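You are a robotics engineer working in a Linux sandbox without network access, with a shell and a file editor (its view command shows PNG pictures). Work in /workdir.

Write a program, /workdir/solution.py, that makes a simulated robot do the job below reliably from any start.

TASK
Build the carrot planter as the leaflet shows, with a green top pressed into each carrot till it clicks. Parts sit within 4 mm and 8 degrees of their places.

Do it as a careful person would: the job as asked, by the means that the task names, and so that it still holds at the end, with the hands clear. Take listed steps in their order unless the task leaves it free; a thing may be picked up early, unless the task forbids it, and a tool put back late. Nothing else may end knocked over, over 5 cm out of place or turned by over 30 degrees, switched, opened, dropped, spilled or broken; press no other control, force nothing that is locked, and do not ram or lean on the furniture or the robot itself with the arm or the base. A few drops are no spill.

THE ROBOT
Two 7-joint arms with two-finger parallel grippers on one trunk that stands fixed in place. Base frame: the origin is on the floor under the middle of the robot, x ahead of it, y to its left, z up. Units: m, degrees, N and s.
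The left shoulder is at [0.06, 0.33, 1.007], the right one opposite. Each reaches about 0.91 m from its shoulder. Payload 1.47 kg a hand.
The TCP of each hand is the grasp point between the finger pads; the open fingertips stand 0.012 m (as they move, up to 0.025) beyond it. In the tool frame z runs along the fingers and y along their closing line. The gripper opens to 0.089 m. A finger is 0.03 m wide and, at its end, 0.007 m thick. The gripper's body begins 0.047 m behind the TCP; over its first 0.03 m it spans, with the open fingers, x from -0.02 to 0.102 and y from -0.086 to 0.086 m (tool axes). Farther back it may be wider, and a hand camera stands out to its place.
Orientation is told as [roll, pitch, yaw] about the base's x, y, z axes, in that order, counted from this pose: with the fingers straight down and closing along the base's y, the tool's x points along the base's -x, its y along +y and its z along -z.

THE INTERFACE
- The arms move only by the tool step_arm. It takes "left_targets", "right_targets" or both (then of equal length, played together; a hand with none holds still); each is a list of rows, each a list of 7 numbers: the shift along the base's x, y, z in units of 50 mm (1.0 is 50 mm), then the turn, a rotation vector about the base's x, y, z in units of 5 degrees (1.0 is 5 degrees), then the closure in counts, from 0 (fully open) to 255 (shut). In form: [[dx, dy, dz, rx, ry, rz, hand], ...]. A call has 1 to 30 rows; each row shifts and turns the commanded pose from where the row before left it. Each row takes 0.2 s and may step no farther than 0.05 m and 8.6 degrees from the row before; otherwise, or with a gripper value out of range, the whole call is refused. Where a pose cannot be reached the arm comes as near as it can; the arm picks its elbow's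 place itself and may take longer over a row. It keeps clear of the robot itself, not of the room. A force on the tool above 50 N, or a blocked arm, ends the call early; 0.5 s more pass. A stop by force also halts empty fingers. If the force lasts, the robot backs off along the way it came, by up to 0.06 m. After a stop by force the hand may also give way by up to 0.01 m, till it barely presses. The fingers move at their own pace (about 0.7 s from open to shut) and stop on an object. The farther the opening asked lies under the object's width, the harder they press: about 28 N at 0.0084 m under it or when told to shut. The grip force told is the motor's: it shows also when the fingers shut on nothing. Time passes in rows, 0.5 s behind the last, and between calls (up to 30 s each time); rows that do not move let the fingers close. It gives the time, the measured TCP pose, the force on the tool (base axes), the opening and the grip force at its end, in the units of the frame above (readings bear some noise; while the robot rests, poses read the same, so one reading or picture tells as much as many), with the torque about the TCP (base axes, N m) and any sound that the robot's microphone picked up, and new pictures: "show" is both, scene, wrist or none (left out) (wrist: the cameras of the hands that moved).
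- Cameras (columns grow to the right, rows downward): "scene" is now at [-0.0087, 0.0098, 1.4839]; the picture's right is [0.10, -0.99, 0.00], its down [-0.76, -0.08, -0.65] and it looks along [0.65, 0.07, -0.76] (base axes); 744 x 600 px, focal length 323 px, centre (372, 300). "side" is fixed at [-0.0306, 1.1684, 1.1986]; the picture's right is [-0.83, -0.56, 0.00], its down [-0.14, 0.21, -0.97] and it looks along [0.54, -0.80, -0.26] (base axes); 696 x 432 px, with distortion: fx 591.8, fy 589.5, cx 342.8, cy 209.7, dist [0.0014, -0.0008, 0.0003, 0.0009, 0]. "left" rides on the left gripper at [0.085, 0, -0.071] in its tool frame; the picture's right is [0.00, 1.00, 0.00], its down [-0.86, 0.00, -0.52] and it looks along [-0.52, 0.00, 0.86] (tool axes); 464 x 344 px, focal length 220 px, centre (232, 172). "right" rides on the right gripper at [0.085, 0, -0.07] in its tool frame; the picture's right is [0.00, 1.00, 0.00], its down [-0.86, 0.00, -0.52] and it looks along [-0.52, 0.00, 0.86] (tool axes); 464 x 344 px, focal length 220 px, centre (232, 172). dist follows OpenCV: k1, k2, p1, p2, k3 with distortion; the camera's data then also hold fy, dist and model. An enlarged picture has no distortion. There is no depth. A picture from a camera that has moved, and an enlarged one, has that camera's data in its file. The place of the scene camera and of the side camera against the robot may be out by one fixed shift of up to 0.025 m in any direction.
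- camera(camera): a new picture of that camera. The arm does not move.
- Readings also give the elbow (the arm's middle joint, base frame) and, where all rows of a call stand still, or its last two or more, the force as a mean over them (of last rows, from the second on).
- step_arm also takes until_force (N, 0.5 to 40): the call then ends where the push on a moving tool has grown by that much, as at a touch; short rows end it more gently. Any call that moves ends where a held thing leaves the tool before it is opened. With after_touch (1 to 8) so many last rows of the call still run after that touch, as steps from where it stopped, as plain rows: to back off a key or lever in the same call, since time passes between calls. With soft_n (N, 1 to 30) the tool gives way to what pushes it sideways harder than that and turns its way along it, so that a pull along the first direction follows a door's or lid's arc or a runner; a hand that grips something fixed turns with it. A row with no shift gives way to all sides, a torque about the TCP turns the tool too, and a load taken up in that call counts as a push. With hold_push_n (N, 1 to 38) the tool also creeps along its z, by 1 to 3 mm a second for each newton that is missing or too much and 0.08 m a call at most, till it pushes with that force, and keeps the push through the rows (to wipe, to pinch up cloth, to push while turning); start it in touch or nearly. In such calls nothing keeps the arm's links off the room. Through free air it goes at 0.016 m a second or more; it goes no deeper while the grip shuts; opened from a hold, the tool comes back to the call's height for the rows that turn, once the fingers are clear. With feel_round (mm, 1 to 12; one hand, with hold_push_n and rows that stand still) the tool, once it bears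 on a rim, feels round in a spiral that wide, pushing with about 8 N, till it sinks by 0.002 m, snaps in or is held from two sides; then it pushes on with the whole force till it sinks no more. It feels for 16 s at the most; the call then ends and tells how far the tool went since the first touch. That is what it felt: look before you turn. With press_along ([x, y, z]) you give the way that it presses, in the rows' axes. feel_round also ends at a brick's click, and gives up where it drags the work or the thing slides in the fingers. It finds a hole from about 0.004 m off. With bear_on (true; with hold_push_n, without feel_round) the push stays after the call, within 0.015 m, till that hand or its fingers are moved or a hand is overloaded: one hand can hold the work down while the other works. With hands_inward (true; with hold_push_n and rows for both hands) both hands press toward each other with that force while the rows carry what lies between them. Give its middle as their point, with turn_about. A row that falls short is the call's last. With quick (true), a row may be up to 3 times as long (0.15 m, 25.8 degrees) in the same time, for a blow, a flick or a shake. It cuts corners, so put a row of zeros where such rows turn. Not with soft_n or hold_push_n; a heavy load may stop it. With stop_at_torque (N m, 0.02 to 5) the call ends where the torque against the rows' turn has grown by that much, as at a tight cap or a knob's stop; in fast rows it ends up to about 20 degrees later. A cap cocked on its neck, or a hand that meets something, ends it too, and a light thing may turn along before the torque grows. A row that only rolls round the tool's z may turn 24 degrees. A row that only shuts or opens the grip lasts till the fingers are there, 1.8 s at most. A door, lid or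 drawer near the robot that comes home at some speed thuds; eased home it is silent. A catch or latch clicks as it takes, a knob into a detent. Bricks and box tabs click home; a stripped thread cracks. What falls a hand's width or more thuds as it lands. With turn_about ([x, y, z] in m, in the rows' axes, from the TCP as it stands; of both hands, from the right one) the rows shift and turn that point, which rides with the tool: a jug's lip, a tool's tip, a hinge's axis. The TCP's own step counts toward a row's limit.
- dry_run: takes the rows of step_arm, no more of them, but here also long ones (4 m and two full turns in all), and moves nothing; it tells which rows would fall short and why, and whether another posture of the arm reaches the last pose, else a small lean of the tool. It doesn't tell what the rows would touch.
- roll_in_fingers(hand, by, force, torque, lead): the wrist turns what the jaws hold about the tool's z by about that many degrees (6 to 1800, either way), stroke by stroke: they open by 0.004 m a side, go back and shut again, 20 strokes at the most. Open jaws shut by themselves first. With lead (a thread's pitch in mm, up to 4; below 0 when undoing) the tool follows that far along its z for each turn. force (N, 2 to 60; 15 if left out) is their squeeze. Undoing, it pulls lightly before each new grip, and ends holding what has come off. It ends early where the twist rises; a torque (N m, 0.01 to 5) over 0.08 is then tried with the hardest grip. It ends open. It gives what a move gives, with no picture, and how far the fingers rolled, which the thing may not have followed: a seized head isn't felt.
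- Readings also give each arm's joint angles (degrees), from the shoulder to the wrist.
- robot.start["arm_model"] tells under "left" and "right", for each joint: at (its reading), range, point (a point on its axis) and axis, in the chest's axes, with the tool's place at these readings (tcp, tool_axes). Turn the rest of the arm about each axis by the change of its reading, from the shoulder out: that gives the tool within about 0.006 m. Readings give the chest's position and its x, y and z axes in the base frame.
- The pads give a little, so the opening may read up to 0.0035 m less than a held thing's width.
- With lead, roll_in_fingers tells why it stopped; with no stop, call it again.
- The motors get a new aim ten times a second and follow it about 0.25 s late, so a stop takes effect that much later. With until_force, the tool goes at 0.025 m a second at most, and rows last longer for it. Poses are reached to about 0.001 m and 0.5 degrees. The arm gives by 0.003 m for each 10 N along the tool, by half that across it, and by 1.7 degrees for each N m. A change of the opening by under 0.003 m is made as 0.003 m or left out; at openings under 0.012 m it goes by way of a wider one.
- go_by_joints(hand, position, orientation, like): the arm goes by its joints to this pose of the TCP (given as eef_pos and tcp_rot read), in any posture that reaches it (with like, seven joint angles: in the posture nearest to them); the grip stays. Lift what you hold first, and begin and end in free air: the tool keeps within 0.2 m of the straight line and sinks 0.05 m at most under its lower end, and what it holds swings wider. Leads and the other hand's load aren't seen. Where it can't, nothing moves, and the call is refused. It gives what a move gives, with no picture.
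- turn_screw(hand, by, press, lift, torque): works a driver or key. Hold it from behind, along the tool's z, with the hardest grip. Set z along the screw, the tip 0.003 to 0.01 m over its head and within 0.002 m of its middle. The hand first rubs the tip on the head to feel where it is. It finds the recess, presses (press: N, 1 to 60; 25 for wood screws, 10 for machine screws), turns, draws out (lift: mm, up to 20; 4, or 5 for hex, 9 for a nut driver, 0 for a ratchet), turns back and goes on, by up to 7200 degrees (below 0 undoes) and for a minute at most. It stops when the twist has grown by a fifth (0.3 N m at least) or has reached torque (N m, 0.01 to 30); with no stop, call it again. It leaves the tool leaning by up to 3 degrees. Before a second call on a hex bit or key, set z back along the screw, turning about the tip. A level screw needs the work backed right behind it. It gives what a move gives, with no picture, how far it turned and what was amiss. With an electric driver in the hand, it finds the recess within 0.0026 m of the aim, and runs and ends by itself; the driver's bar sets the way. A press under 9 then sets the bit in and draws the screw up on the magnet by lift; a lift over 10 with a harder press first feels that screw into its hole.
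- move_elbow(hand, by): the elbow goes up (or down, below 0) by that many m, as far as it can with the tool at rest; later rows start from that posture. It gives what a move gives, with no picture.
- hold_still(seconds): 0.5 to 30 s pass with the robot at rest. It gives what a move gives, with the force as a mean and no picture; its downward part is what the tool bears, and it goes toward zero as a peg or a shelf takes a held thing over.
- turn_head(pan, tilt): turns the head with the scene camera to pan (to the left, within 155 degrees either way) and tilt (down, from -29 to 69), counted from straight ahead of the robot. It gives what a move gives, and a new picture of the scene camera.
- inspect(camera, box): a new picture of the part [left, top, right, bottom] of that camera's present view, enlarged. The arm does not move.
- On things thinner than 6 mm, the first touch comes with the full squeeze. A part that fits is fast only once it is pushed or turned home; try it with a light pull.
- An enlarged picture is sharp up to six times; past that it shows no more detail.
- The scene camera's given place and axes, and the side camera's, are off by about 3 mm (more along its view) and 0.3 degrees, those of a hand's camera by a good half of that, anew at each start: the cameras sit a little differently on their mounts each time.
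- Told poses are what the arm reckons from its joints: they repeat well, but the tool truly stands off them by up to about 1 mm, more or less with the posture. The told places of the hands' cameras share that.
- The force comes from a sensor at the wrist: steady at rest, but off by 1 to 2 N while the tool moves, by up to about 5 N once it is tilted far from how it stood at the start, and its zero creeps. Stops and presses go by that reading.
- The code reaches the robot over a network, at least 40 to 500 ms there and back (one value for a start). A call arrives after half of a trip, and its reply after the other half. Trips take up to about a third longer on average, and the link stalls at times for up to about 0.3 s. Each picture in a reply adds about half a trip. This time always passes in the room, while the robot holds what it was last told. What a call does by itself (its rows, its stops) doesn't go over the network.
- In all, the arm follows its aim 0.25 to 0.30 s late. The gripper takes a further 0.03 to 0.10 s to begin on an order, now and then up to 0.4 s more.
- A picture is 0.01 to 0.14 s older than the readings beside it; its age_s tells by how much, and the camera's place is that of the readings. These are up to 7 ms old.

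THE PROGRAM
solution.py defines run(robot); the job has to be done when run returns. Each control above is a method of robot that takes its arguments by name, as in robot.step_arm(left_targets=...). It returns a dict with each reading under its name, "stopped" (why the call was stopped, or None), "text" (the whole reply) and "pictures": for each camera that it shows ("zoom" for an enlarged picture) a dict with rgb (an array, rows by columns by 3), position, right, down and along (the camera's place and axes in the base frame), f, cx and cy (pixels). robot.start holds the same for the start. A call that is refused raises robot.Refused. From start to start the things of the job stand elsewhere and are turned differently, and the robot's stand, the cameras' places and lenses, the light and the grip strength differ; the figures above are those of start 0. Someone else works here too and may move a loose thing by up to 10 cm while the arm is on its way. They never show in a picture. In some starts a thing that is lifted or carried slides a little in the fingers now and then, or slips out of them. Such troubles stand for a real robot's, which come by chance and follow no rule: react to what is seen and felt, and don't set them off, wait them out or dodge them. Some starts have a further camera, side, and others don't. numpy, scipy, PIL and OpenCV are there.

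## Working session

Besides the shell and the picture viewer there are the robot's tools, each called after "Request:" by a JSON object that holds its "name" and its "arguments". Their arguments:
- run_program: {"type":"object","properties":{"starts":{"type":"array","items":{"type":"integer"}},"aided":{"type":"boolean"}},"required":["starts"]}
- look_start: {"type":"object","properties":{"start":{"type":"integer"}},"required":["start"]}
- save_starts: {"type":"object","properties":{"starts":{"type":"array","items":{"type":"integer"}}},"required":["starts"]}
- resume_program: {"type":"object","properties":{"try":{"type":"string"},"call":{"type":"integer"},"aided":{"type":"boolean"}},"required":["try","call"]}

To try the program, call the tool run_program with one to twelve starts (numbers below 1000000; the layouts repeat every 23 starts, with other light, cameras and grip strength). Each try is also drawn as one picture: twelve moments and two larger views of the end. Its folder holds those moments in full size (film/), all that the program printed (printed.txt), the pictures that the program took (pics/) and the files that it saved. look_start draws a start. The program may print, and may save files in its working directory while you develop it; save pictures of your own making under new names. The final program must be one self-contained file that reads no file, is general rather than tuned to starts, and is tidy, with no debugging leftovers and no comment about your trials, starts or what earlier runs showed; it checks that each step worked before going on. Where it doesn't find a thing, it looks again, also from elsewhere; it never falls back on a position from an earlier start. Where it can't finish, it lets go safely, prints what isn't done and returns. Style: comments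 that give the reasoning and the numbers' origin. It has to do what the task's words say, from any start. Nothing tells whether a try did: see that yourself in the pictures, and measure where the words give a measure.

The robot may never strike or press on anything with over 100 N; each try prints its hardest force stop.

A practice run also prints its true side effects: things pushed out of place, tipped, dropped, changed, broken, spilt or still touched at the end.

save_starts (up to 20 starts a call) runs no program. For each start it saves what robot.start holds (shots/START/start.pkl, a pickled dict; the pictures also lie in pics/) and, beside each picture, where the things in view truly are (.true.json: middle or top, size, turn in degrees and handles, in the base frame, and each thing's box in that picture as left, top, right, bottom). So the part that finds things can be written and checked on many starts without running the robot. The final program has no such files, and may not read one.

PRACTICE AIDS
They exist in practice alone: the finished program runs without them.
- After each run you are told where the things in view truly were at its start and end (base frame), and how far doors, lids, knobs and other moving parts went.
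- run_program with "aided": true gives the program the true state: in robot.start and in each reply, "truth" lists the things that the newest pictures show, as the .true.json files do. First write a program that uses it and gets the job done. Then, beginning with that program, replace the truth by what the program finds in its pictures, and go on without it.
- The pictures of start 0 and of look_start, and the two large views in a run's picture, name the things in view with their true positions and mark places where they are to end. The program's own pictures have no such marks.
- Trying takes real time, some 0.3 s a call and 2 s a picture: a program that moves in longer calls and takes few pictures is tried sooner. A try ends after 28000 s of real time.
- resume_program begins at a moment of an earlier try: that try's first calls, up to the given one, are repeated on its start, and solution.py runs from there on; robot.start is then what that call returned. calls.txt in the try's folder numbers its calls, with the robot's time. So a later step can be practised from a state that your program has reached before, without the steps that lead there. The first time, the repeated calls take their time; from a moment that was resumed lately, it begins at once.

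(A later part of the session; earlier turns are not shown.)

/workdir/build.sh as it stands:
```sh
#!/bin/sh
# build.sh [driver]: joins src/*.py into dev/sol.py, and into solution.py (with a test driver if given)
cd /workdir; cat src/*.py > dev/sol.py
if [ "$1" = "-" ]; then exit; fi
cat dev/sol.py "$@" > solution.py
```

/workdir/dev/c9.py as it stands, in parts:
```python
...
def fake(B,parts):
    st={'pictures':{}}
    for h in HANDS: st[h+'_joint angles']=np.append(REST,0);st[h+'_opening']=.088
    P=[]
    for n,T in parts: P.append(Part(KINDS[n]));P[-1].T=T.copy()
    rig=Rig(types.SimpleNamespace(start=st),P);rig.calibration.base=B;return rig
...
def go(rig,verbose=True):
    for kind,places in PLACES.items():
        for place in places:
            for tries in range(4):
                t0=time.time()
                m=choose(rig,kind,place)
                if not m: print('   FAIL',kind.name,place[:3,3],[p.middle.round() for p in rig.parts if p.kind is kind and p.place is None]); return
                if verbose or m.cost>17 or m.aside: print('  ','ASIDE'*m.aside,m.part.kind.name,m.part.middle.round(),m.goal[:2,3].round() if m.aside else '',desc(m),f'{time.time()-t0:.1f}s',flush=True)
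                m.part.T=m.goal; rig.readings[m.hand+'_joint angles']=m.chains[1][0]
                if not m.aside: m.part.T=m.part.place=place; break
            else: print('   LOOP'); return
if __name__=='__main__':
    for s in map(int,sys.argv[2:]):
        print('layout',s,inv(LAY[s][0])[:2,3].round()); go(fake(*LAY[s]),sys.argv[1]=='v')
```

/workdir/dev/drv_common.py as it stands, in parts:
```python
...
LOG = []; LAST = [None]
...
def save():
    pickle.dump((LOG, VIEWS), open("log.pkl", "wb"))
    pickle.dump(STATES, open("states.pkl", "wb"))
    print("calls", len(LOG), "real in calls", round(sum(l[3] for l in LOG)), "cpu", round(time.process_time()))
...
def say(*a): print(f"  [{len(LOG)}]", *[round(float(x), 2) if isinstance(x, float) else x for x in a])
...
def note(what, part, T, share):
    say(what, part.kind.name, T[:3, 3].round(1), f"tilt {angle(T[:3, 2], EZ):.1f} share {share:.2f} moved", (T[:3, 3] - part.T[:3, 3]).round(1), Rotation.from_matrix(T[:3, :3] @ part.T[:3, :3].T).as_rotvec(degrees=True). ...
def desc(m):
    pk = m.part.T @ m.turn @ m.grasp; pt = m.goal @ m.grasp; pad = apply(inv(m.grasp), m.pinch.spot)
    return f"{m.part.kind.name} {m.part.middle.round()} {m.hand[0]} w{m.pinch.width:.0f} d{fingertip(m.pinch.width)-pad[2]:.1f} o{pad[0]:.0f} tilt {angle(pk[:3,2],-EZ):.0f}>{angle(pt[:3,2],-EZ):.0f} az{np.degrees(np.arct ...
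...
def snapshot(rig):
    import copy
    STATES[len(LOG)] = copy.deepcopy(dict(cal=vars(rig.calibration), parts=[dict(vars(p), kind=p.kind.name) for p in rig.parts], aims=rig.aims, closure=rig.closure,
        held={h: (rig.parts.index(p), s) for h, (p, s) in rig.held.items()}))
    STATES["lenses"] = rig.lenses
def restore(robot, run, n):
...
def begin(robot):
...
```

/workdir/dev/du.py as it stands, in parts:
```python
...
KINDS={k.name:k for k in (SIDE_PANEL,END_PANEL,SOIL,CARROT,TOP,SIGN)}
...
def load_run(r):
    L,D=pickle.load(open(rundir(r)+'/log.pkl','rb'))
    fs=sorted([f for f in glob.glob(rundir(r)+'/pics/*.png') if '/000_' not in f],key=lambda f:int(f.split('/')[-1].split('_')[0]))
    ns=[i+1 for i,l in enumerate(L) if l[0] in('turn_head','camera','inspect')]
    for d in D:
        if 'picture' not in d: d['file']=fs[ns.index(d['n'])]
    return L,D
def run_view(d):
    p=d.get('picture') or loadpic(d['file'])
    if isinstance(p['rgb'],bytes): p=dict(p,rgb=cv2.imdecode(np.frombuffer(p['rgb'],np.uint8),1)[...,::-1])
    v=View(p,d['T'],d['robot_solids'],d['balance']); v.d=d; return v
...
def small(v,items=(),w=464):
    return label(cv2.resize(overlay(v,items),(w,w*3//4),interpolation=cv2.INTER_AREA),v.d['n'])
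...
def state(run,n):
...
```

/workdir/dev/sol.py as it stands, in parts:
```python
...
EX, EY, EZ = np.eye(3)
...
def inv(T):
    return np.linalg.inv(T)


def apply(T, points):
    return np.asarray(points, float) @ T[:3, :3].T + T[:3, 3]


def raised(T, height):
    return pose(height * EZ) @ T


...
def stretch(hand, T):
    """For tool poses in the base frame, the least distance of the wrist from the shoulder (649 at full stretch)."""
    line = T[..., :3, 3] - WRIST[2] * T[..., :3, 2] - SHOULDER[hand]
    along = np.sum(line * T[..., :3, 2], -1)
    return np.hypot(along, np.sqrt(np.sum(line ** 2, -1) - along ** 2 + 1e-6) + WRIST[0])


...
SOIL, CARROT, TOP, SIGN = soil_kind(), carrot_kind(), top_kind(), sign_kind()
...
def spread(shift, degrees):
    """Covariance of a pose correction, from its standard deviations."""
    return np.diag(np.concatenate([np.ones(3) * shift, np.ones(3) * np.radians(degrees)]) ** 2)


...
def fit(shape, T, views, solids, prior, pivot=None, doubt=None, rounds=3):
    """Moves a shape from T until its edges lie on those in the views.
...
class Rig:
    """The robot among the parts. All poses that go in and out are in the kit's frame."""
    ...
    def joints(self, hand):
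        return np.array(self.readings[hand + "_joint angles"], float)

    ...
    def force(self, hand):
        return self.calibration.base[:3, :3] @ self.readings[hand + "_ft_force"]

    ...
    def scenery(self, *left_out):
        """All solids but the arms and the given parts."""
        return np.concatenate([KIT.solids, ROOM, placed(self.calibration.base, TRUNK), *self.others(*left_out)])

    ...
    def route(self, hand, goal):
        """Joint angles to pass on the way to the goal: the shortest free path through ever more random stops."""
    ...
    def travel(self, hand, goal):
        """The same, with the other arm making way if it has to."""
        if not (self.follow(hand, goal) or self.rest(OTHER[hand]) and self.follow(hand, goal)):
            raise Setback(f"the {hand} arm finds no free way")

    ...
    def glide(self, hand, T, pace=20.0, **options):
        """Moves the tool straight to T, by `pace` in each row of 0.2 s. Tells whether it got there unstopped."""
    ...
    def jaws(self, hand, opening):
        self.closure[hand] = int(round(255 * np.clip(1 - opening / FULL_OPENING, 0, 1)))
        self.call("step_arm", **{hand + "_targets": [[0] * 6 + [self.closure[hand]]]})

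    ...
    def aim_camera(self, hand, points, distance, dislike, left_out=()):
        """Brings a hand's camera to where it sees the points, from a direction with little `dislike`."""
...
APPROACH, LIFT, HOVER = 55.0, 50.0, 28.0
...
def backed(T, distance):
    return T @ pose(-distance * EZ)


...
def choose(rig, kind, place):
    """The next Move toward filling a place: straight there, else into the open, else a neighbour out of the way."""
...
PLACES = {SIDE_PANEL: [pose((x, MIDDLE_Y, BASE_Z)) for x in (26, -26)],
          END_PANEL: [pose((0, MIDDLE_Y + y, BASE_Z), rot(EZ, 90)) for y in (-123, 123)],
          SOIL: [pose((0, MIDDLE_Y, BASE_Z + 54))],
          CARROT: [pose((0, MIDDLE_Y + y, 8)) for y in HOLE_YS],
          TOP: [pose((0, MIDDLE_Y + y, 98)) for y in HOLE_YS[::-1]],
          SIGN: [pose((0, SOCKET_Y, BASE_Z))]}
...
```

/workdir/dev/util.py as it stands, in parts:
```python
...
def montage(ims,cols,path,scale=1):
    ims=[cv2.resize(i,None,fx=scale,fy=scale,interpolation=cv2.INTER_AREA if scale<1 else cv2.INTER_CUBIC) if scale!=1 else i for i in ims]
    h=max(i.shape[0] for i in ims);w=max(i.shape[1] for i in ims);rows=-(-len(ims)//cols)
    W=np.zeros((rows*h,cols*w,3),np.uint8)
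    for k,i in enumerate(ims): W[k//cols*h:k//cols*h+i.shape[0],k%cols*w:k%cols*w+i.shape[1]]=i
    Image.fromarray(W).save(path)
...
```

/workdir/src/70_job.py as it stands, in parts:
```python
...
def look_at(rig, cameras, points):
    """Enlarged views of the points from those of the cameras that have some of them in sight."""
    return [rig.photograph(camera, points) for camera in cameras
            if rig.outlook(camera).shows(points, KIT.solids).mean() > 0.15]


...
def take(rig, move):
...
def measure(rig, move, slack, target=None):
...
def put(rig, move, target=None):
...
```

```bash
cd /workdir && python - <<'E'
s=open('dev/c9.py').read()
s=s.replace("st[h+'_opening']=.088","st[h+'_opening']=.088;st[h+'_tcp_rot']=[0,0,0];st[h+'_eef_pos']=[0,0,0]")
s=s.replace("""    for kind,places in PLACES.items():
        for place in places:
""","""    for kind,places in PLACES.items():
        for place in places:
            if SKIP and kind not in (TOP,SIGN):
                p=[p for p in rig.parts if p.kind is kind and p.place is None][0];p.T=p.place=place;continue
""")
s=s.replace("if __name__","SKIP='s' in sys.argv[1]\nif __name__").replace("sys.argv[1]=='v'","'v' in sys.argv[1]")
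open('dev/c9.py','w').write(s)
E
./build.sh dev/drv_common.py dev/d2.py; cd dev; (timeout 500 python c9.py vs 2 0 1 3 5 6 > /tmp/a.txt 2>&1 &); timeout 500 python c9.py vs 7 8 9 10 11 12 >/tmp/b.txt 2>&1; sleep 20; cat /tmp/a.txt /tmp/b.txt
```

```text
layout 2 [715. 131.]
   ASIDE top [-148. -260.    6.] [-168. -187.] r w53 d3.5 o6 tilt 5>3 az25 slide 0 cost 9.9 [8.  0.1 1.  0.8] n2 3.3s
    top [-195. -200.    6.]  l w32 d5.0 o0 tilt 3>90 az0 slide 0 cost 10.0 [1.7 4.5 1.6 2.1] n2 0.8s
   ASIDE top [-144. -327.    6.] [-184. -275.] r w53 d3.5 o6 tilt 5>3 az-31 slide 0 cost 12.1 [9.9 0.1 0.8 1.3] n2 2.5s
    top [-210. -260.    6.]  l w32 d5.0 o0 tilt 3>90 az40 slide 0 cost 11.1 [1.7 4.5 2.2 2.7] n2 0.6s
   ASIDE top [  -9. -348.    6.] [-162. -484.] r w53 d3.5 o6 tilt 10>9 az49 slide 0 cost 15.7 [12.3  0.4  1.9  1.1] n2 1.8s
    top [-180. -460.   -2.]  r w32 d5.0 o0 tilt 3>90 az40 slide 0 cost 9.6 [1.7 4.6 0.6 2.6] n4 0.5s
   ASIDE sign [  47. -291.   62.] [-149. -575.] r w10 d3.0 o0 tilt 61>30 az-61 slide 5 cost 15.5 [6.7 3.  3.4 2.4] n5 2.5s
   ASIDE top [ 123. -353.   -2.] [-182. -273.] r w32 d3.5 o11 tilt 36>37 az-115 slide 0 cost 12.4 [6.  1.9 2.8 1.8] n2 1.3s
    top [-195. -300.    6.]  r w32 d5.0 o0 tilt 3>90 az40 slide 0 cost 9.3 [1.7 4.5 1.1 2. ] n2 0.4s
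   FAIL top [  0. -64.  98.] [array([  98., -281.,    2.])]
layout 0 [687. 116.]
    top [-151. -374.    6.]  r w32 d5.0 o6 tilt 3>90 az20 slide 0 cost 11.1 [2.3 4.5 1.2 3.1] n3 0.6s
    top [-150. -243.    6.]  r w32 d3.5 o11 tilt 5>90 az20 slide 0 cost 14.1 [4.3 5.6 1.6 2.6] n6 0.4s
   ASIDE top [  -3. -303.    8.] [-121. -490.] r w36 d3.5 o6 tilt 17>13 az-68 slide 0 cost 11.7 [8.5 0.6 1.7 0.8] n3 1.8s
    top [-120. -460.   -2.]  r w32 d3.5 o-6 tilt 3>90 az60 slide 0 cost 10.8 [3.  5.  0.4 2.4] n3 0.5s
   ASIDE sign [  45. -290.   63.] [-102. -574.] r w10 d3.0 o0 tilt 60>30 az-59 slide 5 cost 16.0 [6.7 3.  3.9 2.4] n8 2.1s
    top [  71. -357.    6.]  r w32 d5.0 o-6 tilt 2>90 az80 slide 0 cost 10.1 [2.3 5.3 1.4 1.2] n3 0.5s
   ASIDE top [  80. -242.    6.] [-169. -185.] r w32 d3.5 o6 tilt 27>27 az-150 slide 2 cost 10.6 [4.2 2.  3.1 1.4] n2 0.6s
    top [-195. -200.    6.]  l w32 d5.0 o0 tilt 3>90 az40 slide 0 cost 11.0 [1.7 4.5 1.6 3.2] n2 0.3s
    sign [-135. -520.   -3.]  r w72 d2.0 o0 tilt 10>80 az0 slide 0 cost 15.0 [6.5 4.  1.7 2.8] n5 0.1s
layout 1 [685.  -2.]
   ASIDE top [-152. -305.    6.] [-121. -448.] r w60 d3.5 o0 tilt 3>3 az-15 slide 0 cost 11.2 [6.4 0.1 2.2 2.4] n2 2.6s
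    top [-150. -440.   -2.]  r w32 d3.5 o-11 tilt 23>70 az0 slide 0 cost 14.2 [5.3 3.5 3.4 1.9] n7 0.4s
   ASIDE sign [  45. -290.   63.] [-193. -363.] r w10 d3.0 o0 tilt 60>30 az-88 slide 5 cost 13.9 [6.6 3.  2.4 1.9] n7 3.0s
    top [  97. -319.    3.]  r w32 d5.0 o11 tilt 9>70 az60 slide 0 cost 12.4 [4.8 3.5 2.1 1.9] n3 0.4s
    top [  91. -260.    2.]  r w32 d5.0 o11 tilt 23>60 az80 slide 0 cost 14.6 [4.7 3.  4.7 2.2] n4 0.2s
   ASIDE top [  11. -301.    6.] [-121. -448.] r w36 d5.0 o0 tilt 5>3 az-15 slide 0 cost 7.7 [5.7 0.1 0.9 0.9] n2 0.9s
    top [-150. -440.   -2.]  r w32 d3.5 o-11 tilt 23>70 az40 slide 0 cost 13.5 [5.3 3.5 3.  1.6] n7 0.2s
   ASIDE top [  -8. -347.    6.] [-121. -448.] r w53 d3.5 o-6 tilt 5>3 az-15 slide 0 cost 10.0 [7.  0.1 1.3 1.4] n2 0.4s
    top [-150. -440.   -2.]  r w32 d3.5 o-11 tilt 23>70 az40 slide 0 cost 14.1 [5.3 3.5 3.6 1.6] n7 0.2s
    sign [-195. -300.    5.]  r w72 d2.0 o0 tilt 10>80 az0 slide 0 cost 15.1 [6.5 4.  1.8 2.8] n4 0.2s
layout 3 [605.  28.]
    top [  84. -368.    4.]  r w32 d2.0 o-0 tilt 10>80 az0 slide 0 cost 12.1 [4.5 4.  1.1 2.5] n2 0.4s
   ASIDE top [-151. -277.    6.] [  15. -463.] r w60 d3.5 o-6 tilt 2>3 az-6 slide 0 cost 11.4 [7.  0.1 2.1 2.2] n2 2.3s
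    top [ -15. -460.   -2.]  r w32 d3.5 o0 tilt 3>90 az20 slide 0 cost 11.0 [2.4 5.6 1.  1.9] n5 0.5s
   ASIDE top [  -8. -358.    6.] [  15. -463.] r w60 d3.5 o6 tilt 12>10 az68 slide 2 cost 15.7 [10.6  1.1  1.9  2.2] n4 1.7s
    top [ -15. -460.   -2.]  r w32 d3.5 o0 tilt 3>90 az20 slide 0 cost 10.9 [2.4 5.6 0.9 1.9] n5 0.4s
   ASIDE top [  95. -246.    1.] [ -12. -430.] r w60 d2.0 o6 tilt 2>20 az166 slide 2 cost 18.2 [13.5  1.6  1.6  1.5] n4 1.1s
    top [ -15. -460.   -2.]  r w32 d5.0 o0 tilt 3>90 az40 slide 0 cost 11.6 [1.7 4.5 1.3 4. ] n4 0.3s
   ASIDE sign [  46. -290.   65.] [  14. -576.] r w10 d3.0 o0 tilt 61>30 az-62 slide 5 cost 16.0 [6.7 3.  3.7 2.6] n8 1.3s
   ASIDE top [   0. -288.    6.] [-155. -184.] r w53 d3.5 o0 tilt 5>3 az33 slide 0 cost 8.8 [6.4 0.1 1.1 1.1] n2 0.5s
    top [-180. -200.    6.]  r w32 d5.0 o0 tilt 3>90 az60 slide 0 cost 8.9 [1.7 4.5 1.2 1.5] n7 0.4s
    sign [ -15. -520.   -3.]  r w72 d2.0 o0 tilt 10>80 az0 slide 0 cost 15.8 [6.5 4.  2.1 3.2] n5 0.2s
layout 5 [655.  62.]
    top [  -1. -379.    7.]  r w32 d5.0 o6 tilt 3>90 az20 slide 0 cost 13.1 [4.6 4.5 0.9 3.1] n4 0.5s
   ASIDE top [  94. -351.    3.] [ -40. -438.] r w32 d2.0 o-11 tilt 12>17 az-132 slide 0 cost 10.3 [6.5 0.8 1.9 1.1] n2 2.3s
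    top [ -60. -460.   -2.]  r w32 d3.5 o0 tilt 3>90 az20 slide 0 cost 11.4 [2.4 5.6 1.  2.4] n6 0.5s
   ASIDE sign [  45. -290.   63.] [ -67. -563.] r w72 d10.0 o0 tilt 90>0 az84 slide 5 cost 13.5 [7.3 1.5 2.1 2.7] n4 2.8s
    top [  86. -260.    4.]  r w32 d3.5 o11 tilt 2>90 az20 slide 0 cost 16.5 [6.4 5.6 0.9 3.6] n3 0.2s
   ASIDE top [  -0. -299.    6.] [-155. -184.] r w36 d5.0 o-6 tilt 5>3 az33 slide 0 cost 13.3 [10.1  0.1  2.   1. ] n2 0.9s
    top [-180. -200.    6.]  l w32 d5.0 o0 tilt 3>90 az40 slide 0 cost 11.0 [1.7 4.5 1.9 2.9] n2 0.3s
   ASIDE top [  -5. -244.    6.] [-155. -184.] r w53 d5.0 o0 tilt 6>3 az33 slide 2 cost 8.0 [5.7 0.7 0.6 0.9] n2 0.5s
    top [-180. -200.    6.]  l w32 d5.0 o0 tilt 3>90 az40 slide 0 cost 11.1 [1.7 4.5 1.1 3.7] n4 0.3s
    sign [ -60. -500.   -3.]  r w72 d2.0 o0 tilt 10>80 az0 slide 0 cost 14.4 [6.5 4.  1.4 2.5] n4 0.1s
layout 6 [601.  11.]
    top [-110. -275.   32.]  r w32 d9.0 o0 tilt 9>10 az40 slide 0 cost 5.0 [1.4 0.5 0.8 2.4] n2 0.9s
    top [  61. -365.    7.]  r w32 d3.5 o-6 tilt 6>90 az40 slide 0 cost 12.9 [4.  4.5 2.1 2.3] n2 0.5s
   ASIDE sign [  45. -290.   64.] [ -79. -529.] r w72 d10.0 o0 tilt 89>0 az153 slide 5 cost 14.1 [7.3 1.5 2.8 2.5] n3 2.7s
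   ASIDE top [   5. -302.    6.] [ -32. -470.] r w36 d5.0 o0 tilt 5>3 az-20 slide 0 cost 11.7 [8.4 0.1 2.2 1. ] n2 1.9s
    top [  14. -250.    6.]  r w32 d5.0 o0 tilt 4>90 az40 slide 0 cost 9.6 [1.7 4.5 1.5 1.8] n2 0.6s
    top [ -60. -460.   -2.]  r w32 d5.0 o0 tilt 3>90 az40 slide 0 cost 9.9 [1.7 4.5 2.1 1.6] n2 0.4s
layout 7 [628.  27.]
    top [  81. -352.    6.]  r w32 d3.5 o-6 tilt 15>80 az0 slide 0 cost 10.9 [3.5 4.  1.3 2.1] n2 0.6s
    top [ 122. -293.   -2.]  r w32 d3.5 o-6 tilt 7>100 az40 slide 0 cost 13.0 [3.1 5.5 1.4 2.9] n3 0.3s
   ASIDE top [-147. -292.    6.] [ -46. -466.] r w60 d5.0 o0 tilt 3>3 az-12 slide 2 cost 11.9 [5.8 0.7 3.6 1.8] n3 1.6s
    top [ -75. -460.   -2.]  r w32 d5.0 o0 tilt 3>90 az40 slide 0 cost 10.7 [1.7 4.5 1.9 2.5] n2 0.4s
   FAIL top [  0. -22.  98.] [array([  -4., -242.,    6.]), array([   2., -288.,    6.])]
layout 8 [585. -89.]
    top [-151. -276.    6.]  r w32 d3.5 o0 tilt 5>90 az0 slide 0 cost 11.3 [2.5 4.5 2.5 1.9] n2 0.7s
    top [   3. -375.    6.]  r w32 d5.0 o6 tilt 3>90 az40 slide 0 cost 14.4 [5.1 4.7 1.5 3.1] n2 0.5s
    top [   5. -255.    6.]  r w32 d3.5 o11 tilt 24>70 az60 slide 0 cost 18.7 [9.2 3.5 3.4 2.6] n3 0.3s
   ASIDE top [  82. -327.    5.] [ -20. -488.] r w53 d3.5 o6 tilt 15>12 az-117 slide 5 cost 15.8 [9.2 2.1 1.9 2.6] n3 1.1s
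    top [ -30. -460.   -2.]  r w32 d5.0 o0 tilt 3>90 az40 slide 0 cost 9.9 [1.7 4.5 1.3 2.3] n2 0.4s
   ASIDE top [ 104. -369.   -1.] [  -2. -470.] r w60 d3.5 o-6 tilt 4>3 az-20 slide 0 cost 9.9 [7.  0.1 1.6 1.1] n2 0.5s
    top [ -30. -460.   -2.]  r w32 d5.0 o0 tilt 3>90 az40 slide 0 cost 9.7 [1.7 4.5 1.  2.4] n2 0.3s
    sign [  46. -291.   65.]  r w7 d13.0 o0 tilt 1>0 az90 slide 0 cost 2.9 [0.6 0.  1.9 0.4] n2 0.2s
layout 9 [ 700. -102.]
    top [ -45. -245.   32.]  r w32 d9.0 o-0 tilt 20>20 az20 slide 0 cost 6.0 [1.9 1.  2.3 0.8] n2 1.0s
    top [ -45. -365.   32.]  r w8 d12.0 o0 tilt 20>20 az10 slide 0 cost 6.7 [1.7 1.  2.1 1.9] n2 0.5s
   ASIDE top [   6. -352.    7.] [-107. -470.] r w36 d5.0 o6 tilt 5>3 az-19 slide 2 cost 12.4 [9.7 0.7 1.2 0.8] n2 1.6s
    top [-135. -460.   -2.]  r w32 d5.0 o0 tilt 3>90 az40 slide 0 cost 10.2 [1.7 4.5 2.  1.9] n2 0.4s
   ASIDE top [   2. -305.    6.] [-124. -488.] r w60 d2.0 o6 tilt 20>20 az12 slide 2 cost 16.2 [10.8  1.6  2.2  1.6] n3 1.1s
    top [-135. -460.   -2.]  r w32 d5.0 o0 tilt 3>90 az40 slide 0 cost 8.9 [1.7 4.5 1.1 1.5] n2 0.3s
   ASIDE top [  90. -241.    4.] [-125. -432.] r w53 d2.0 o0 tilt 2>19 az-177 slide 2 cost 19.0 [12.5  1.5  3.4  1.5] n5 0.6s
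    top [-135. -460.   -2.]  r w32 d5.0 o0 tilt 3>90 az40 slide 0 cost 9.0 [1.7 4.5 0.9 1.8] n2 0.2s
    sign [  46. -290.   63.]  r w7 d13.0 o0 tilt 0>0 az90 slide 0 cost 2.9 [0.6 0.  1.8 0.4] n2 0.2s
layout 10 [597.  76.]
    top [-152. -273.    6.]  r w32 d3.5 o-11 tilt 2>90 az60 slide 0 cost 15.5 [6.4 4.5 1.5 3.1] n8 0.5s
   ASIDE top [  91. -357.    2.] [ -41. -430.] r w53 d3.5 o-6 tilt 10>22 az29 slide 2 cost 13.3 [7.4 1.7 2.  2.3] n2 2.4s
    top [ -45. -460.   -2.]  r w32 d5.0 o0 tilt 3>90 az40 slide 0 cost 11.2 [1.7 4.6 0.8 4.1] n4 0.5s
   ASIDE top [  96. -256.    1.] [ -15. -464.] r w60 d3.5 o-0 tilt 8>10 az66 slide 2 cost 16.4 [10.3  1.1  2.6  2.4] n2 1.7s
    top [ -45. -460.   -2.]  r w32 d5.0 o0 tilt 3>90 az40 slide 0 cost 10.6 [1.7 4.6 1.  3.3] n4 0.4s
   ASIDE sign [  46. -291.   65.] [ -33. -577.] r w10 d3.0 o0 tilt 61>30 az-65 slide 5 cost 15.8 [6.7 3.  3.6 2.5] n6 1.9s
    top [  13. -243.    6.]  r w32 d5.0 o-11 tilt 13>80 az40 slide 0 cost 12.5 [4.3 4.  0.8 3.4] n2 0.2s
   ASIDE top [   0. -308.    6.] [  60. -443.] r w36 d5.0 o-6 tilt 4>3 az-5 slide 0 cost 8.6 [6.3 0.1 1.6 0.6] n2 0.4s
    top [  30. -440.   -2.]  r w32 d5.0 o0 tilt 3>90 az40 slide 0 cost 8.8 [1.7 4.5 0.4 2.1] n2 0.3s
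    sign [ -60. -520.   -3.]  r w72 d2.0 o0 tilt 10>80 az0 slide 0 cost 15.6 [6.5 4.  2.1 2.9] n5 0.1s
layout 11 [601.  59.]
    top [ 117. -335.   -2.]  r w32 d5.0 o6 tilt 3>90 az20 slide 0 cost 10.3 [2.3 4.5 1.  2.5] n3 0.5s
    top [-151. -373.    5.]  r w32 d2.0 o0 tilt 6>90 az20 slide 0 cost 14.0 [4.5 4.5 2.7 2.3] n4 0.4s
   ASIDE top [-146. -305.    6.] [  15. -462.] r w60 d3.5 o6 tilt 5>3 az-4 slide 0 cost 12.0 [8.7 0.1 2.2 0.9] n2 1.6s
    top [ -15. -460.   -2.]  r w32 d3.5 o0 tilt 3>90 az20 slide 0 cost 11.0 [2.4 5.6 1.  2. ] n5 0.5s
   ASIDE top [  94. -294.    1.] [   2. -484.] r w36 d2.0 o-6 tilt 15>13 az-78 slide 0 cost 15.7 [11.6  0.6  1.8  1.6] n2 1.1s
    top [ -15. -460.   -2.]  r w32 d5.0 o0 tilt 3>90 az40 slide 0 cost 10.8 [1.7 4.5 0.6 3.9] n2 0.3s
   ASIDE top [ 114. -247.   -2.] [  15. -462.] r w36 d2.0 o-6 tilt 6>8 az134 slide 0 cost 16.8 [12.1  0.4  2.5  1.7] n2 0.6s
    top [ -15. -460.   -2.]  r w32 d5.0 o0 tilt 3>90 az60 slide 0 cost 8.4 [1.7 4.5 0.7 1.4] n3 0.3s
    sign [  45. -290.   63.]  r w7 d13.0 o0 tilt 0>0 az90 slide 0 cost 2.7 [0.6 0.  1.5 0.6] n2 0.2s
layout 12 [ 593. -104.]
    top [-110. -335.   33.]  r w8 d12.0 o0 tilt 1>0 az90 slide 0 cost 4.6 [0.7 0.  1.5 2.4] n2 0.9s
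    top [  18. -357.    6.]  r w32 d5.0 o0 tilt 6>90 az40 slide 0 cost 13.0 [4.  4.6 2.2 2.3] n2 0.4s
   ASIDE top [ 102. -326.   -2.] [ -33. -472.] r w53 d3.5 o-6 tilt 7>3 az-23 slide 0 cost 12.2 [9.  0.1 1.7 1.4] n2 1.8s
    top [ -60. -460.   -2.]  r w32 d5.0 o0 tilt 3>90 az40 slide 0 cost 9.7 [1.7 4.5 1.6 1.8] n2 0.4s
   ASIDE top [-151. -325.    6.] [ -33. -472.] r w53 d5.0 o-6 tilt 3>3 az-23 slide 2 cost 12.0 [7.3 0.7 2.8 1.1] n5 1.1s
    top [ -60. -460.   -2.]  r w32 d5.0 o0 tilt 3>90 az40 slide 0 cost 9.1 [1.7 4.5 0.8 2. ] n2 0.3s
   ASIDE top [   5. -298.    6.] [ -48. -433.] r w53 d2.0 o6 tilt 20>19 az179 slide 0 cost 18.2 [12.6  0.9  3.1  1.5] n6 0.5s
    top [ -60. -460.   -2.]  r w32 d5.0 o0 tilt 3>90 az40 slide 0 cost 9.5 [1.7 4.5 1.1 2.2] n2 0.3s
    sign [  45. -290.   63.]  r w7 d13.0 o0 tilt 1>0 az90 slide 0 cost 2.9 [0.6 0.  1.8 0.4] n2 0.2s
```

```bash
cd /workdir && cat >> src/70_job.py <<'E'


def lay(rig, move):
    part, hand = move.part, move.hand
    rig.travel(hand, move.chains[1][2])
    measure(rig, move, 3)
    tool = raised(move.goal @ move.grasp, move.slide)
    free = rig.glide(hand, raised(tool, 10), 5, until_force=4) and rig.glide(hand, tool, 1.6, until_force=2.5)
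    say("laid", free, rig.force(hand))
    rig.jaws(hand, move.pinch.width + 8)
    del rig.held[hand]
    rig.glide(hand, backed(rig.tool(hand), APPROACH), 5, until_force=8)
    part.T = move.goal
    views = look_at(rig, (hand, "scene"), apply(part.T, part.kind.points))
    T, _, share = fit(part.kind, part.T, views, rig.scenery(part), spread((4, 4, 1), (4, 4, 10)))
    note("laid", part, T, share)
    part.T = T
E
cat > dev/d2.py <<'E'
def run(robot):
    try:
        rig = restore(robot, *RESUME) if RESUME else begin(robot)
        for kind, places in PLACES.items():
            for place in places[sum(p.kind is kind and p.place is not None for p in rig.parts):]:
              for tries in range(4):
                snapshot(rig)
                m = choose(rig, kind, place)
                if not m: print("NO PLAN", kind.name); return
                print(len(LOG), "ASIDE" * m.aside, desc(m), rig.readings["t"])
                take(rig, m)
                if m.aside: lay(rig, m); continue
                put(rig, m, min((p for p in rig.parts if p.kind is CARROT), key=lambda p: np.linalg.norm(p.middle - place[:3, 3])) if kind is TOP else None)
                break
              if len(LOG) > 400: snapshot(rig); return
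    except Exception: print(traceback.format_exc()[-500:])
    finally:
        save()
        print(" " * 1990)
RESUME = ("016_start2", 320)
E
./build.sh dev/drv_common.py dev/d2.py; tail -3 /tmp/a.txt
```

```text
   ASIDE top [ 105. -243.   -0.] [ -32. -470.] r w36 d3.5 o-6 tilt 16>17 az-165 slide 2 cost 12.3 [7.9 1.5 1.5 1.4] n2 0.8s
    top [ -60. -460.   -2.]  r w32 d5.0 o0 tilt 3>90 az40 slide 0 cost 9.3 [1.7 4.5 1.5 1.5] n2 0.3s
    sign [-135. -500.   -3.]  r w72 d2.0 o0 tilt 10>80 az0 slide 0 cost 14.5 [6.5 4.  2.  2. ] n5 0.2s
```

Request:
{"name": "resume_program", "arguments": {"try": "016_start2", "call": 320, "aided": true}}

```text
start 2: the program ran to its end; ended at 747 s after 140 calls; force stops 0; side effects: none; picture: runs/017_start2/film.png
truly, at the start (base frame, m): long side panel middle [0.624, 0.126, 0.775], turned -87.0 degrees; short end panel middle [0.572, 0.374, 0.775], turned -87.0 degrees; long side panel middle [0.578, 0.124, 0.775], turned -87.0 degrees; short end panel middle [0.568, 0.454, 0.775], turned -87.0 degrees; soil board middle [0.514, 0.12, 0.764], turned -87.0 degrees; wooden carrot middle [0.464, 0.29, 0.76], turned 48.0 degrees; wooden carrot middle [0.469, 0.416, 0.76], turned -85.0 degrees; wooden carrot middle [0.483, 0.476, 0.76], turned -122.0 degrees; wooden carrot middle [0.61, 0.376, 0.76], turned 165.0 degrees; wooden carrot middle [0.603, 0.65, 0.752], turned 80.0 degrees; garden sign middle [0.776, -0.156, 0.811], turned -87.0 degrees; carrot top middle [0.828, -0.144, 0.75], turned -119.0 degrees; carrot top middle [0.589, -0.203, 0.754], turned -14.0 degrees; carrot top middle [0.857, -0.215, 0.746], turned 123.0 degrees; carrot top middle [0.725, -0.217, 0.754], turned 166.0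 degrees; carrot top middle [0.581, -0.136, 0.754], turned -20.0 degrees
truly, at the end (base frame, m): long side panel middle [0.741, 0.152, 0.791], turned -87.0 degrees; short end panel middle [0.722, 0.029, 0.791], turned 3.0 degrees; long side panel middle [0.689, 0.149, 0.791], turned -87.0 degrees; short end panel middle [0.709, 0.274, 0.791], turned 4.0 degrees; soil board middle [0.716, 0.151, 0.822], turned 93.0 degrees; wooden carrot middle [0.713, 0.194, 0.806], turned 35.0 degrees; wooden carrot middle [0.715, 0.151, 0.806], turned 26.0 degrees; wooden carrot middle [0.718, 0.11, 0.806], turned 47.0 degrees; wooden carrot middle [0.71, 0.235, 0.806], turned 61.0 degrees; wooden carrot middle [0.72, 0.068, 0.806], turned -71.0 degrees; garden sign middle [0.778, -0.155, 0.811], turned -87.0 degrees; carrot top middle [0.83, -0.144, 0.75], turned -122.0 degrees; carrot top middle [0.808, 0.22, 0.754], turned 166.0 degrees; carrot top middle [0.857, -0.215, 0.746], turned 123.0 degrees; carrot top middle [0.728, -0.217, 0.754], turned 166.0 degrees; carrot top middle [0.71, 0.234, 0.877], turned 94.0 degrees
re 0.81 moved [-0.  -0.1 -0.1] [0.2 0.1 0. ] err [ 0.1  -0.28  0.56] 2
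  [454] press True [ 0.17 -0.    7.75] [-1.49  0.18  6.5 ]
  [456] in hand top [  2.3  59.6 107.2] tilt 1.2 share 0.89 moved [-0.1  0.   0.3] [-0.2  0.2  0.1] err [ 0.72  0.88 -1.45] 1
  [456] carrot carrot [ 2.3 63.6  9.2] tilt 2.4 share 0.83 moved [-0.2  0.1  0. ] [0.1 0.1 0. ] err [ 0.02 -0.25  0.56] 2
  [460] built in top [ 2.2 59.5 99.1] tilt 0.0 share 0.00 moved [-0.  0.  0.] [-0. -0. -0.] err
calls 460 real in calls 200 cpu 17
```

```bash
cd /workdir && grep -v '^ *$' runs/017_start2/printed.txt | cut -c1-170
```

```text
320 ASIDE top [-148. -260.    6.] r w53 d3.5 o6 tilt 5>3 az25 slide 0 cost 9.8 540.0
  [324] before grasp top [-136.4 -232.9    7.8] tilt 93.3 share 0.92 moved [-0.5  0.   0.5] [ 0.1 -0.9  0.2] err [-0.42 -0.61 -0.63] 93
  [326] short by [0.29 0.18 0.06] [ 0.39 -0.22  0.  ]
  [327] gripped 44.5 52.85 [-0.03 -2.4   4.  ] 23.7
  [328] lifted 35.7 [ 0.18 -0.31 -0.1 ]
  [331] in hand top [-168.9 -185.7   61.8] tilt 94.6 share 0.11 moved [-1.1  2.2  3.6] [-0.2 -1.9  5.3] err [-6.9  -3.35  6.67] 60
  [332] laid False [ 0.09 -0.21 -0.2 ]
  [336] laid top [-163.7 -194.8    7.9] tilt 93.5 share 0.97 moved [ 4.1 -7.5  0.3] [  1.7  -0.2 -26.3] err [-1.05  0.1  -0.57] 93
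336  top [-194. -194.    6.] l w32 d5.0 o-6 tilt 4>90 az0 slide 0 cost 11.4 568.7
  [343] before grasp top [-163.6 -195.3    7.6] tilt 93.3 share 0.95 moved [ 0.1 -0.4 -0.3] [ 0.5  0.2 -0.1] err [-0.98 -0.27 -0.79] 93
  [345] short by [-0.38  0.28 -1.12] [0.12 0.39 0.2 ]
  [346] gripped 31.5 32 [-0.18  0.41  1.4 ] 23.9
  [347] lifted 31.5 [-0.12 -0.29 -0.4 ]
  [350] observer True
  [353] in hand top [  0.7 104.4 134.8] tilt 0.2 share 0.82 moved [ 0.5  0.2 -1.7] [ 0.2  0.1 -2.7] err [0.31 0.26 0.24] 0
  [353] carrot carrot [ -0.8 103.5   8.2] tilt 0.2 share 0.89 moved [-1.5 -0.2  0.1] [ 0.3 -0.1 -0. ] err [-0.39 -0.68 -0.38] 0
  [357] in hand top [ -0.5 102.9 111.6] tilt 0.4 share 0.70 moved [0.2 0.1 0.4] [-0.3  0.1  0.2] err [ 0.21  0.03 -0.01] 0
  [357] carrot carrot [ -0.6 103.7   8.3] tilt 0.1 share 0.90 moved [0.2 0.2 0.1] [-0.1  0.   0.1] err [-0.13 -0.4  -0.32] 0
  [359] ENTER True [-0.   0.4  2.3  0.   0.4  2.4] [-0.   0.3 -3.7 -0.   0.3 -3.6] [-0.22 -0.39  0.  ]
  [360] down True [ 0.21 -0.21  4.12] [ 0.25 -0.91 -0.2 ]
  [361] down False [ 0.9  -0.21  1.83] [-0.06 -1.1   1.1 ]
  [362] press False [0.88 0.   1.86] [ 0.36 -0.82  1.5 ]
  [365] in hand top [ -0.5 102.7  99.7] tilt 1.0 share 0.64 moved [-0.6 -0.8 -0.4] [-0.7  1.   0.1] err [-0.42  0.08  0.11] 1
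  [365] carrot carrot [ -0.7 103.7   8.3] tilt 0.3 share 0.89 moved [-0.1  0.1  0. ] [ 0.1  0.4 -0. ] err [ 0.1  -0.46 -0.32] 0
  [366] press True [ 0.64 -0.82  1.18] [-0.24 -0.69  5.8 ]
  [369] in hand top [  0.2 102.3  99.5] tilt 1.2 share 0.62 moved [-0.3 -0.2 -0. ] [-0.3  0.2 -0. ] err [ 0.12 -0.14 -0.16] 0
  [369] carrot carrot [ -0.7 104.1   8.3] tilt 0.8 share 0.85 moved [ 0.   0.4 -0. ] [0.2 0.4 0. ] err [-0.54 -0.22 -0.36] 1
  [370] press True [ 1.47 -0.98  0.85] [ 0.06 -0.8   7.4 ]
  [373] in hand top [  1.1 102.2  99.5] tilt 1.7 share 0.60 moved [-0.8 -0.2  0.4] [-0.2  1.   0.1] err [ 0.37 -0.08 -0.15] 1
  [373] carrot carrot [ -0.6 104.    8.2] tilt 1.2 share 0.90 moved [ 0.1 -0.1 -0. ] [-0.   0.5 -0.1] err [ 0.02  0.66 -0.41] 1
  [374] press True [ 1.23 -1.14  1.46] [ 0.17 -0.61  6.6 ]
  [377] in hand top [  2.  102.3  99.5] tilt 2.2 share 0.57 moved [-0.7  0.1 -0.2] [-0.2  0.6 -0.1] err [-0.57  0.13 -0.18] 1
  [377] carrot carrot [ -0.5 104.1   8.2] tilt 1.6 share 0.90 moved [0.  0.1 0. ] [ 0.   0.4 -0. ] err [-0.55  0.8  -0.39] 1
  [378] press True [ 1.27 -0.63  0.92] [-1.22 -0.33  7.  ]
  [381] in hand top [  2.6 102.6  99.4] tilt 3.2 share 0.55 moved [-0.9 -0.2  0.2] [-0.2  1.3 -0.2] err [-0.39 -0.39 -0.29] 2
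  [381] carrot carrot [ -0.5 104.3   8.2] tilt 2.0 share 0.91 moved [0.1 0.2 0. ] [-0.1  0.4 -0.1] err [-0.2  0.1 -0.4] 2
  [386] built in top [  0.  103.5  99.9] tilt 0.1 share 0.97 moved [-2.9 -0.3  1.7] [-0.1  0.  -0.3] err [-0.39 -0.47  0.27] 0
386 ASIDE top [-144. -327.    6.] r w53 d3.5 o6 tilt 5>3 az-31 slide 0 cost 12.2 632.6
  [390] before grasp top [-135.2 -298.5    7.7] tilt 93.4 share 0.80 moved [-0.   0.1 -0.1] [-0.2 -0.4 -0.1] err [-0.47 -0.12 -0.74] 93
  [392] short by [-0.46  0.61  0.21] [ 0.19 -0.21  0.4 ]
  [393] gripped 37.2 52.85 [-6.61 -0.05  5.5 ] 23.3
  [394] lifted 36.1 [-0.01 -0.1  -0.2 ]
  [396] in hand top [-184.4 -276.2   56.5] tilt 93.4 share 0.06 moved [-0.1 -0.8 -1. ] [-1.7  0.3 -0.3] err [-5.7   4.82  1.06] 63
  [398] laid False [-0.01 -0.2   0.  ]
  [402] laid top [-189.1 -283.1    7.6] tilt 92.7 share 0.94 moved [-4.9 -7.9 -0.1] [ -2.    2.2 -23.9] err [-2.54  0.91 -0.55] 93
402  top [-207. -259.    6.] l w32 d5.0 o0 tilt 4>90 az40 slide 0 cost 11.4 665.1
  [408] before grasp top [-188.4 -283.6    7.2] tilt 92.8 share 0.90 moved [ 0.7 -0.5 -0.3] [-0.1  0.  -0.3] err [-1.7   0.53 -0.91] 93
  [410] short by [-0.19 -0.16 -1.21] [-0.   0.   0.7]
  [411] gripped 31.2 32 [-1.32 -0.43  1.6 ] 23.7
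  [412] lifted 31.2 [ 0.01  0.1  -0.3 ]
  [415] observer False
  [417] in hand top [  2.4  60.8 133.3] tilt 3.4 share 0.87 moved [ 2.8 -1.4 -2.6] [-2.7 -2.1  0.5] err [ 0.11  0.29 -1.38] 4
  [417] carrot carrot [ 0.7 62.7  9.3] tilt 0.5 share 0.77 moved [0.6 1.5 1.3] [ 0.2 -0.2 -0. ] err [-0.9  -0.43  0.72] 0
  [420] in hand top [  0.2  62.1 112.5] tilt 0.4 share 0.84 moved [0.2 0.3 0.3] [-0.3  0.1  0.2] err [-0.02  0.37 -1.08] 1
  [420] carrot carrot [ 1.1 62.8  9.5] tilt 0.8 share 0.82 moved [0.4 0.1 0.1] [ 0.1 -0.3 -0. ] err [-0.77 -0.46  0.84] 0
  [422] ENTER False [0.1 0.2 2.2 0.1 0.2 2.3] [ 0.4 -0.1 -2.   0.4 -0.1 -1.9] [-0.   0.   0.8]
  [425] in hand top [ -0.5  61.4 112.2] tilt 0.1 share 0.83 moved [-0.2 -0.7 -0.9] [-0.1  0.1  0.1] err [ 0.4   0.44 -0.38] 0
  [425] carrot carrot [ 1.4 63.   9.5] tilt 1.1 share 0.79 moved [0.3 0.2 0.1] [ 0.1 -0.2 -0. ] err [-0.61 -0.4   0.91] 0
  [427] ENTER False [0.1 0.  1.3 0.2 0.1 1.4] [ 0.2 -0.2 -3.   0.2 -0.1 -2.9] [-0.09  0.11  0.7 ]
  [430] in hand top [ -0.2  62.8 113.2] tilt 0.3 share 0.83 moved [0.1 0.5 0.5] [0.1 0.  0. ] err [ 0.62  0.61 -1.45] 0
  [430] carrot carrot [ 1.7 63.2  9.6] tilt 1.3 share 0.88 moved [0.2 0.3 0.1] [ 0.2 -0.1 -0. ] err [-0.48 -0.31  0.99] 0
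  [432] ENTER False [ 0.2 -0.5  1.2  0.2 -0.5  1.3] [ 0.7 -0.7 -2.5  0.7 -0.7 -2.4] [ 0.09 -0.2   1.  ]
  [435] in hand top [ -0.1  61.9 112.8] tilt 0.1 share 0.86 moved [ 0.  -0.2 -0. ] [-0.2  0.   0.1] err [ 0.68 -0.03 -0.87] 0
  [435] carrot carrot [ 2.  63.5  9.6] tilt 1.4 share 0.88 moved [ 0.3  0.2 -0. ] [ 0.1 -0.2  0. ] err [-0.34 -0.15  0.94] 0
  [436] ENTER True [-0.  -0.1  3.2  0.  -0.1  3.2] [ 0.4 -0.7 -2.4  0.4 -0.7 -2.4] [-0.   0.   1.8]
  [439] in hand top [ -0.4  62.1 112.5] tilt 0.2 share 0.89 moved [0.1 0.5 0.2] [-0.  -0.   0.1] err [ 0.4   0.13 -1.11] 0
  [439] carrot carrot [ 2.1 63.6  9.6] tilt 1.5 share 0.86 moved [0.1 0.1 0. ] [ 0.1 -0.1 -0. ] err [-0.31 -0.06  0.95] 0
  [440] ENTER True [-0.2 -0.   3.  -0.2  0.   3. ] [ 0.3  0.7 -2.   0.3  0.7 -2. ] [-0.19  0.21  0.3 ]
  [441] down False [0.82 0.46 7.98] [-0.04 -0.8   1.  ]
  [442] press True [1.67 0.08 7.59] [-0.13 -0.49  5.6 ]
  [444] in hand top [  1.3  61.6 107.1] tilt 0.4 share 0.89 moved [-0.3 -0.6 -0.1] [-0.2  0.3 -0.3] err [ 0.02  0.84 -1.56] 0
  [444] carrot carrot [ 2.4 63.5  9.5] tilt 1.5 share 0.79 moved [ 0.4 -0.1 -0.1] [ 0.4  0.4 -0. ] err [-0.56 -0.42  0.84] 1
  [445] press True [ 0.92 -0.39  7.88] [ 0.27 -0.61  7.2 ]
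  [447] in hand top [  2.1  60.9 107.2] tilt 0.8 share 0.92 moved [ 0.2  0.  -0.1] [ 0.1 -0.2 -0. ] err [ 0.5   0.11 -1.4 ] 1
  [447] carrot carrot [ 2.6 63.5  9.5] tilt 1.7 share 0.82 moved [0.1 0.  0. ] [ 0.4  0.3 -0. ] err [-0.08  0.27  0.87] 1
  [448] press True [ 0.85 -0.24  7.81] [-0.99  0.15  7.6 ]
  [450] in hand top [  2.4  60.2 107.2] tilt 1.0 share 0.89 moved [-0.2 -0.2 -0.1] [-0.2  0.3  0.1] err [ 0.82  0.44 -1.42] 1
  [450] carrot carrot [ 2.4 63.6  9.3] tilt 2.1 share 0.84 moved [-0.1  0.1 -0.2] [ 0.5  0.3 -0. ] err [ 0.02 -0.08  0.64] 2
  [451] press True [ 0.44 -0.07  7.99] [-0.99  0.15  6.3 ]
  [453] in hand top [  2.3  59.6 107.3] tilt 1.0 share 0.91 moved [-0.2 -0.2  0.1] [-0.2  0.2  0.1] err [ 0.75  0.9  -1.34] 1
  [453] carrot carrot [ 2.4 63.5  9.2] tilt 2.3 share 0.81 moved [-0.  -0.1 -0.1] [0.2 0.1 0. ] err [ 0.1  -0.28  0.56] 2
  [454] press True [ 0.17 -0.    7.75] [-1.49  0.18  6.5 ]
  [456] in hand top [  2.3  59.6 107.2] tilt 1.2 share 0.89 moved [-0.1  0.   0.3] [-0.2  0.2  0.1] err [ 0.72  0.88 -1.45] 1
  [456] carrot carrot [ 2.3 63.6  9.2] tilt 2.4 share 0.83 moved [-0.2  0.1  0. ] [0.1 0.1 0. ] err [ 0.02 -0.25  0.56] 2
  [460] built in top [ 2.2 59.5 99.1] tilt 0.0 share 0.00 moved [-0.  0.  0.] [-0. -0. -0.] err
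calls 460 real in calls 200 cpu 17
```

```bash
cd /workdir && head -3 runs/017_start2/calls.txt | cut -c1-150; tail -2 runs/017_start2/calls.txt | cut -c1-150
cd dev; cat > c15.py <<'E'
from du import *
L,D=load_run('017')
ims=[]
for d in D:
    if d['n'] in (355,356,357,419,420,385):
        v=run_view(d); ims.append(small(v,[(KINDS[n],T) for n,T in d['parts'] if n=='top']))
montage(ims,3,'/workdir/pics/m1.png',1)
E
python c15.py
```

```text
1 1.3 s turn_head
2 2.2 s camera
3 2.6 s camera
459 746.8 s inspect
460 747.2 s inspect
```

View /workdir/pics/m1.png

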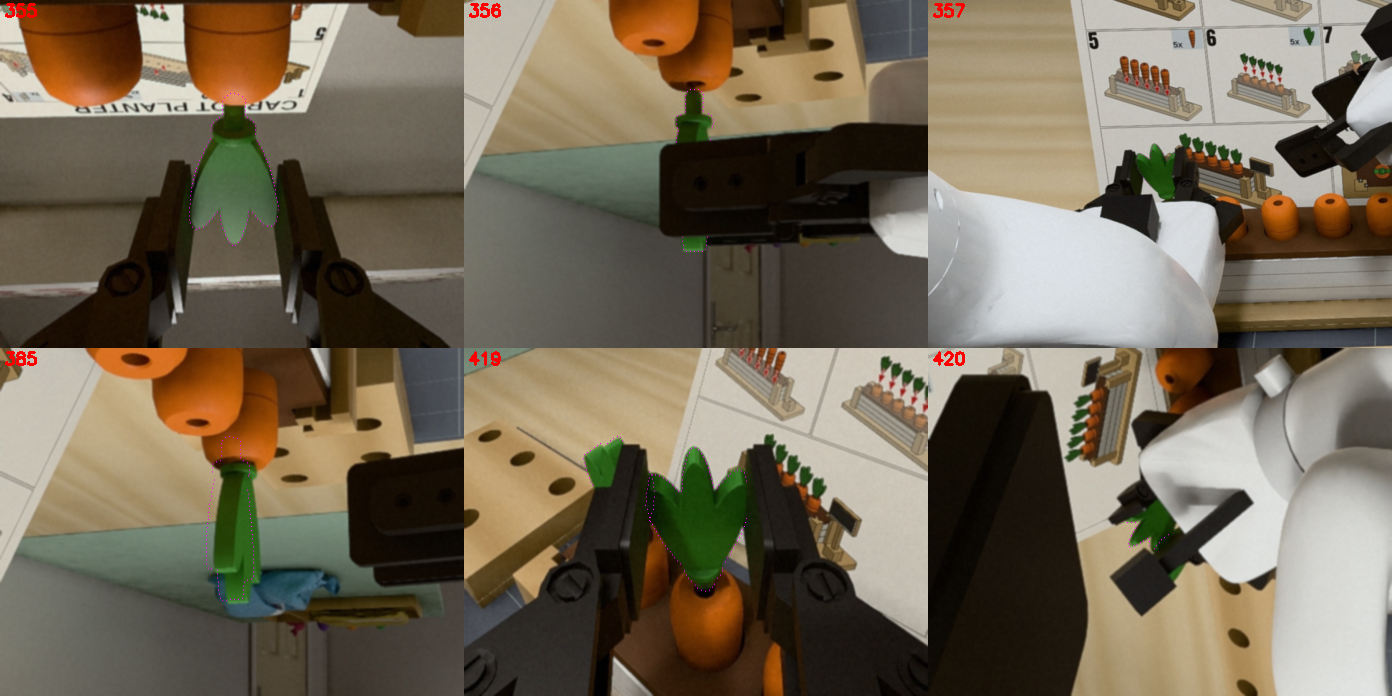

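```bash
cd /workdir/dev; cat > c16.py <<'E'
from du import *
import sol
rig=state('017',417)
print(rig.joints('left'),rig.joints('right'))
part,seat=rig.held['left']
P=Rig.posture
def posture(self,hand,way,ob,near):
    r=P(self,hand,way,ob,near); print(way[0][:3,3].round(),way[0][:3,2],round(float(stretch(hand,inv(rig.calibration.base)@way[0]))),round(r[1],1),end=' | '); return r
Rig.posture=posture
Rig.follow=lambda self,h,g:print('\nroute',g,self.route(h,g))
closing=rig.tool('left')[:3,1];foot=part.T[None,:3,3]
print(rig.aim_camera('right',np.vstack([foot,foot-25*EZ]),260,lambda o:6*(1-np.abs(o@closing)),(part,)))
E
python c16.py
```

```text
[  -3.    51.6   47.7  101.8 -125.3  105.9  132. ] [ -1.5 -40.1   0.5  95.2   0.8  99.8  89.4]
[-171.   83.  136.] [ 0.99 -0.13 -0.09] 540 3.3 | [-168.   97.  139.] [ 0.97 -0.21 -0.1 ] 568 3.6 | [-159.  101.  175.] [ 0.92 -0.23 -0.31] 579 9.0 | [-166.  104.  146.] [ 0.96 -0.25 -0.14] 583 3.7 | [-161.  108.  164.] [ 0.93 -0.27 -0.24] 593 6.7 | [-167.  105.  116.] [ 0.97 -0.25  0.03] 595 4.0 | [  -6. -100.  191.] [ 0.04  0.92 -0.4 ] 595 1.5 | [-170.   90.  116.] [ 0.99 -0.16  0.03] 560 4.2 | [   2. -100.  191.] [-0.    0.92 -0.4 ] 614 1.5 | [-158.  116.  165.] [ 0.91 -0.32 -0.25] 612 7.4 | [ -2. -86. 217.] [ 0.02  0.84 -0.55] 614 1.3 | [-162.  119.  136.] [ 0.94 -0.33 -0.09] 621 4.2 | [ -8. -68. 239.] [ 0.06  0.73 -0.68] 620 1.1 | [-23. -98. 191.] [ 0.15  0.9  -0.4 ] 556 2.0 | [-159.  124.  146.] [ 0.92 -0.36 -0.14] 632 4.9 | [-152.  123.  175.] [ 0.88 -0.35 -0.31] 631 7.5 | [-165.  111.  136.] [ 0.96 -0.28 -0.09] 599 6.2 | [-161.  125.  116.] [ 0.93 -0.36  0.03] 642 5.7 | 
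route [  43.56   55.34   30.76   86.21 -119.76   87.65   74.75] None
None
```

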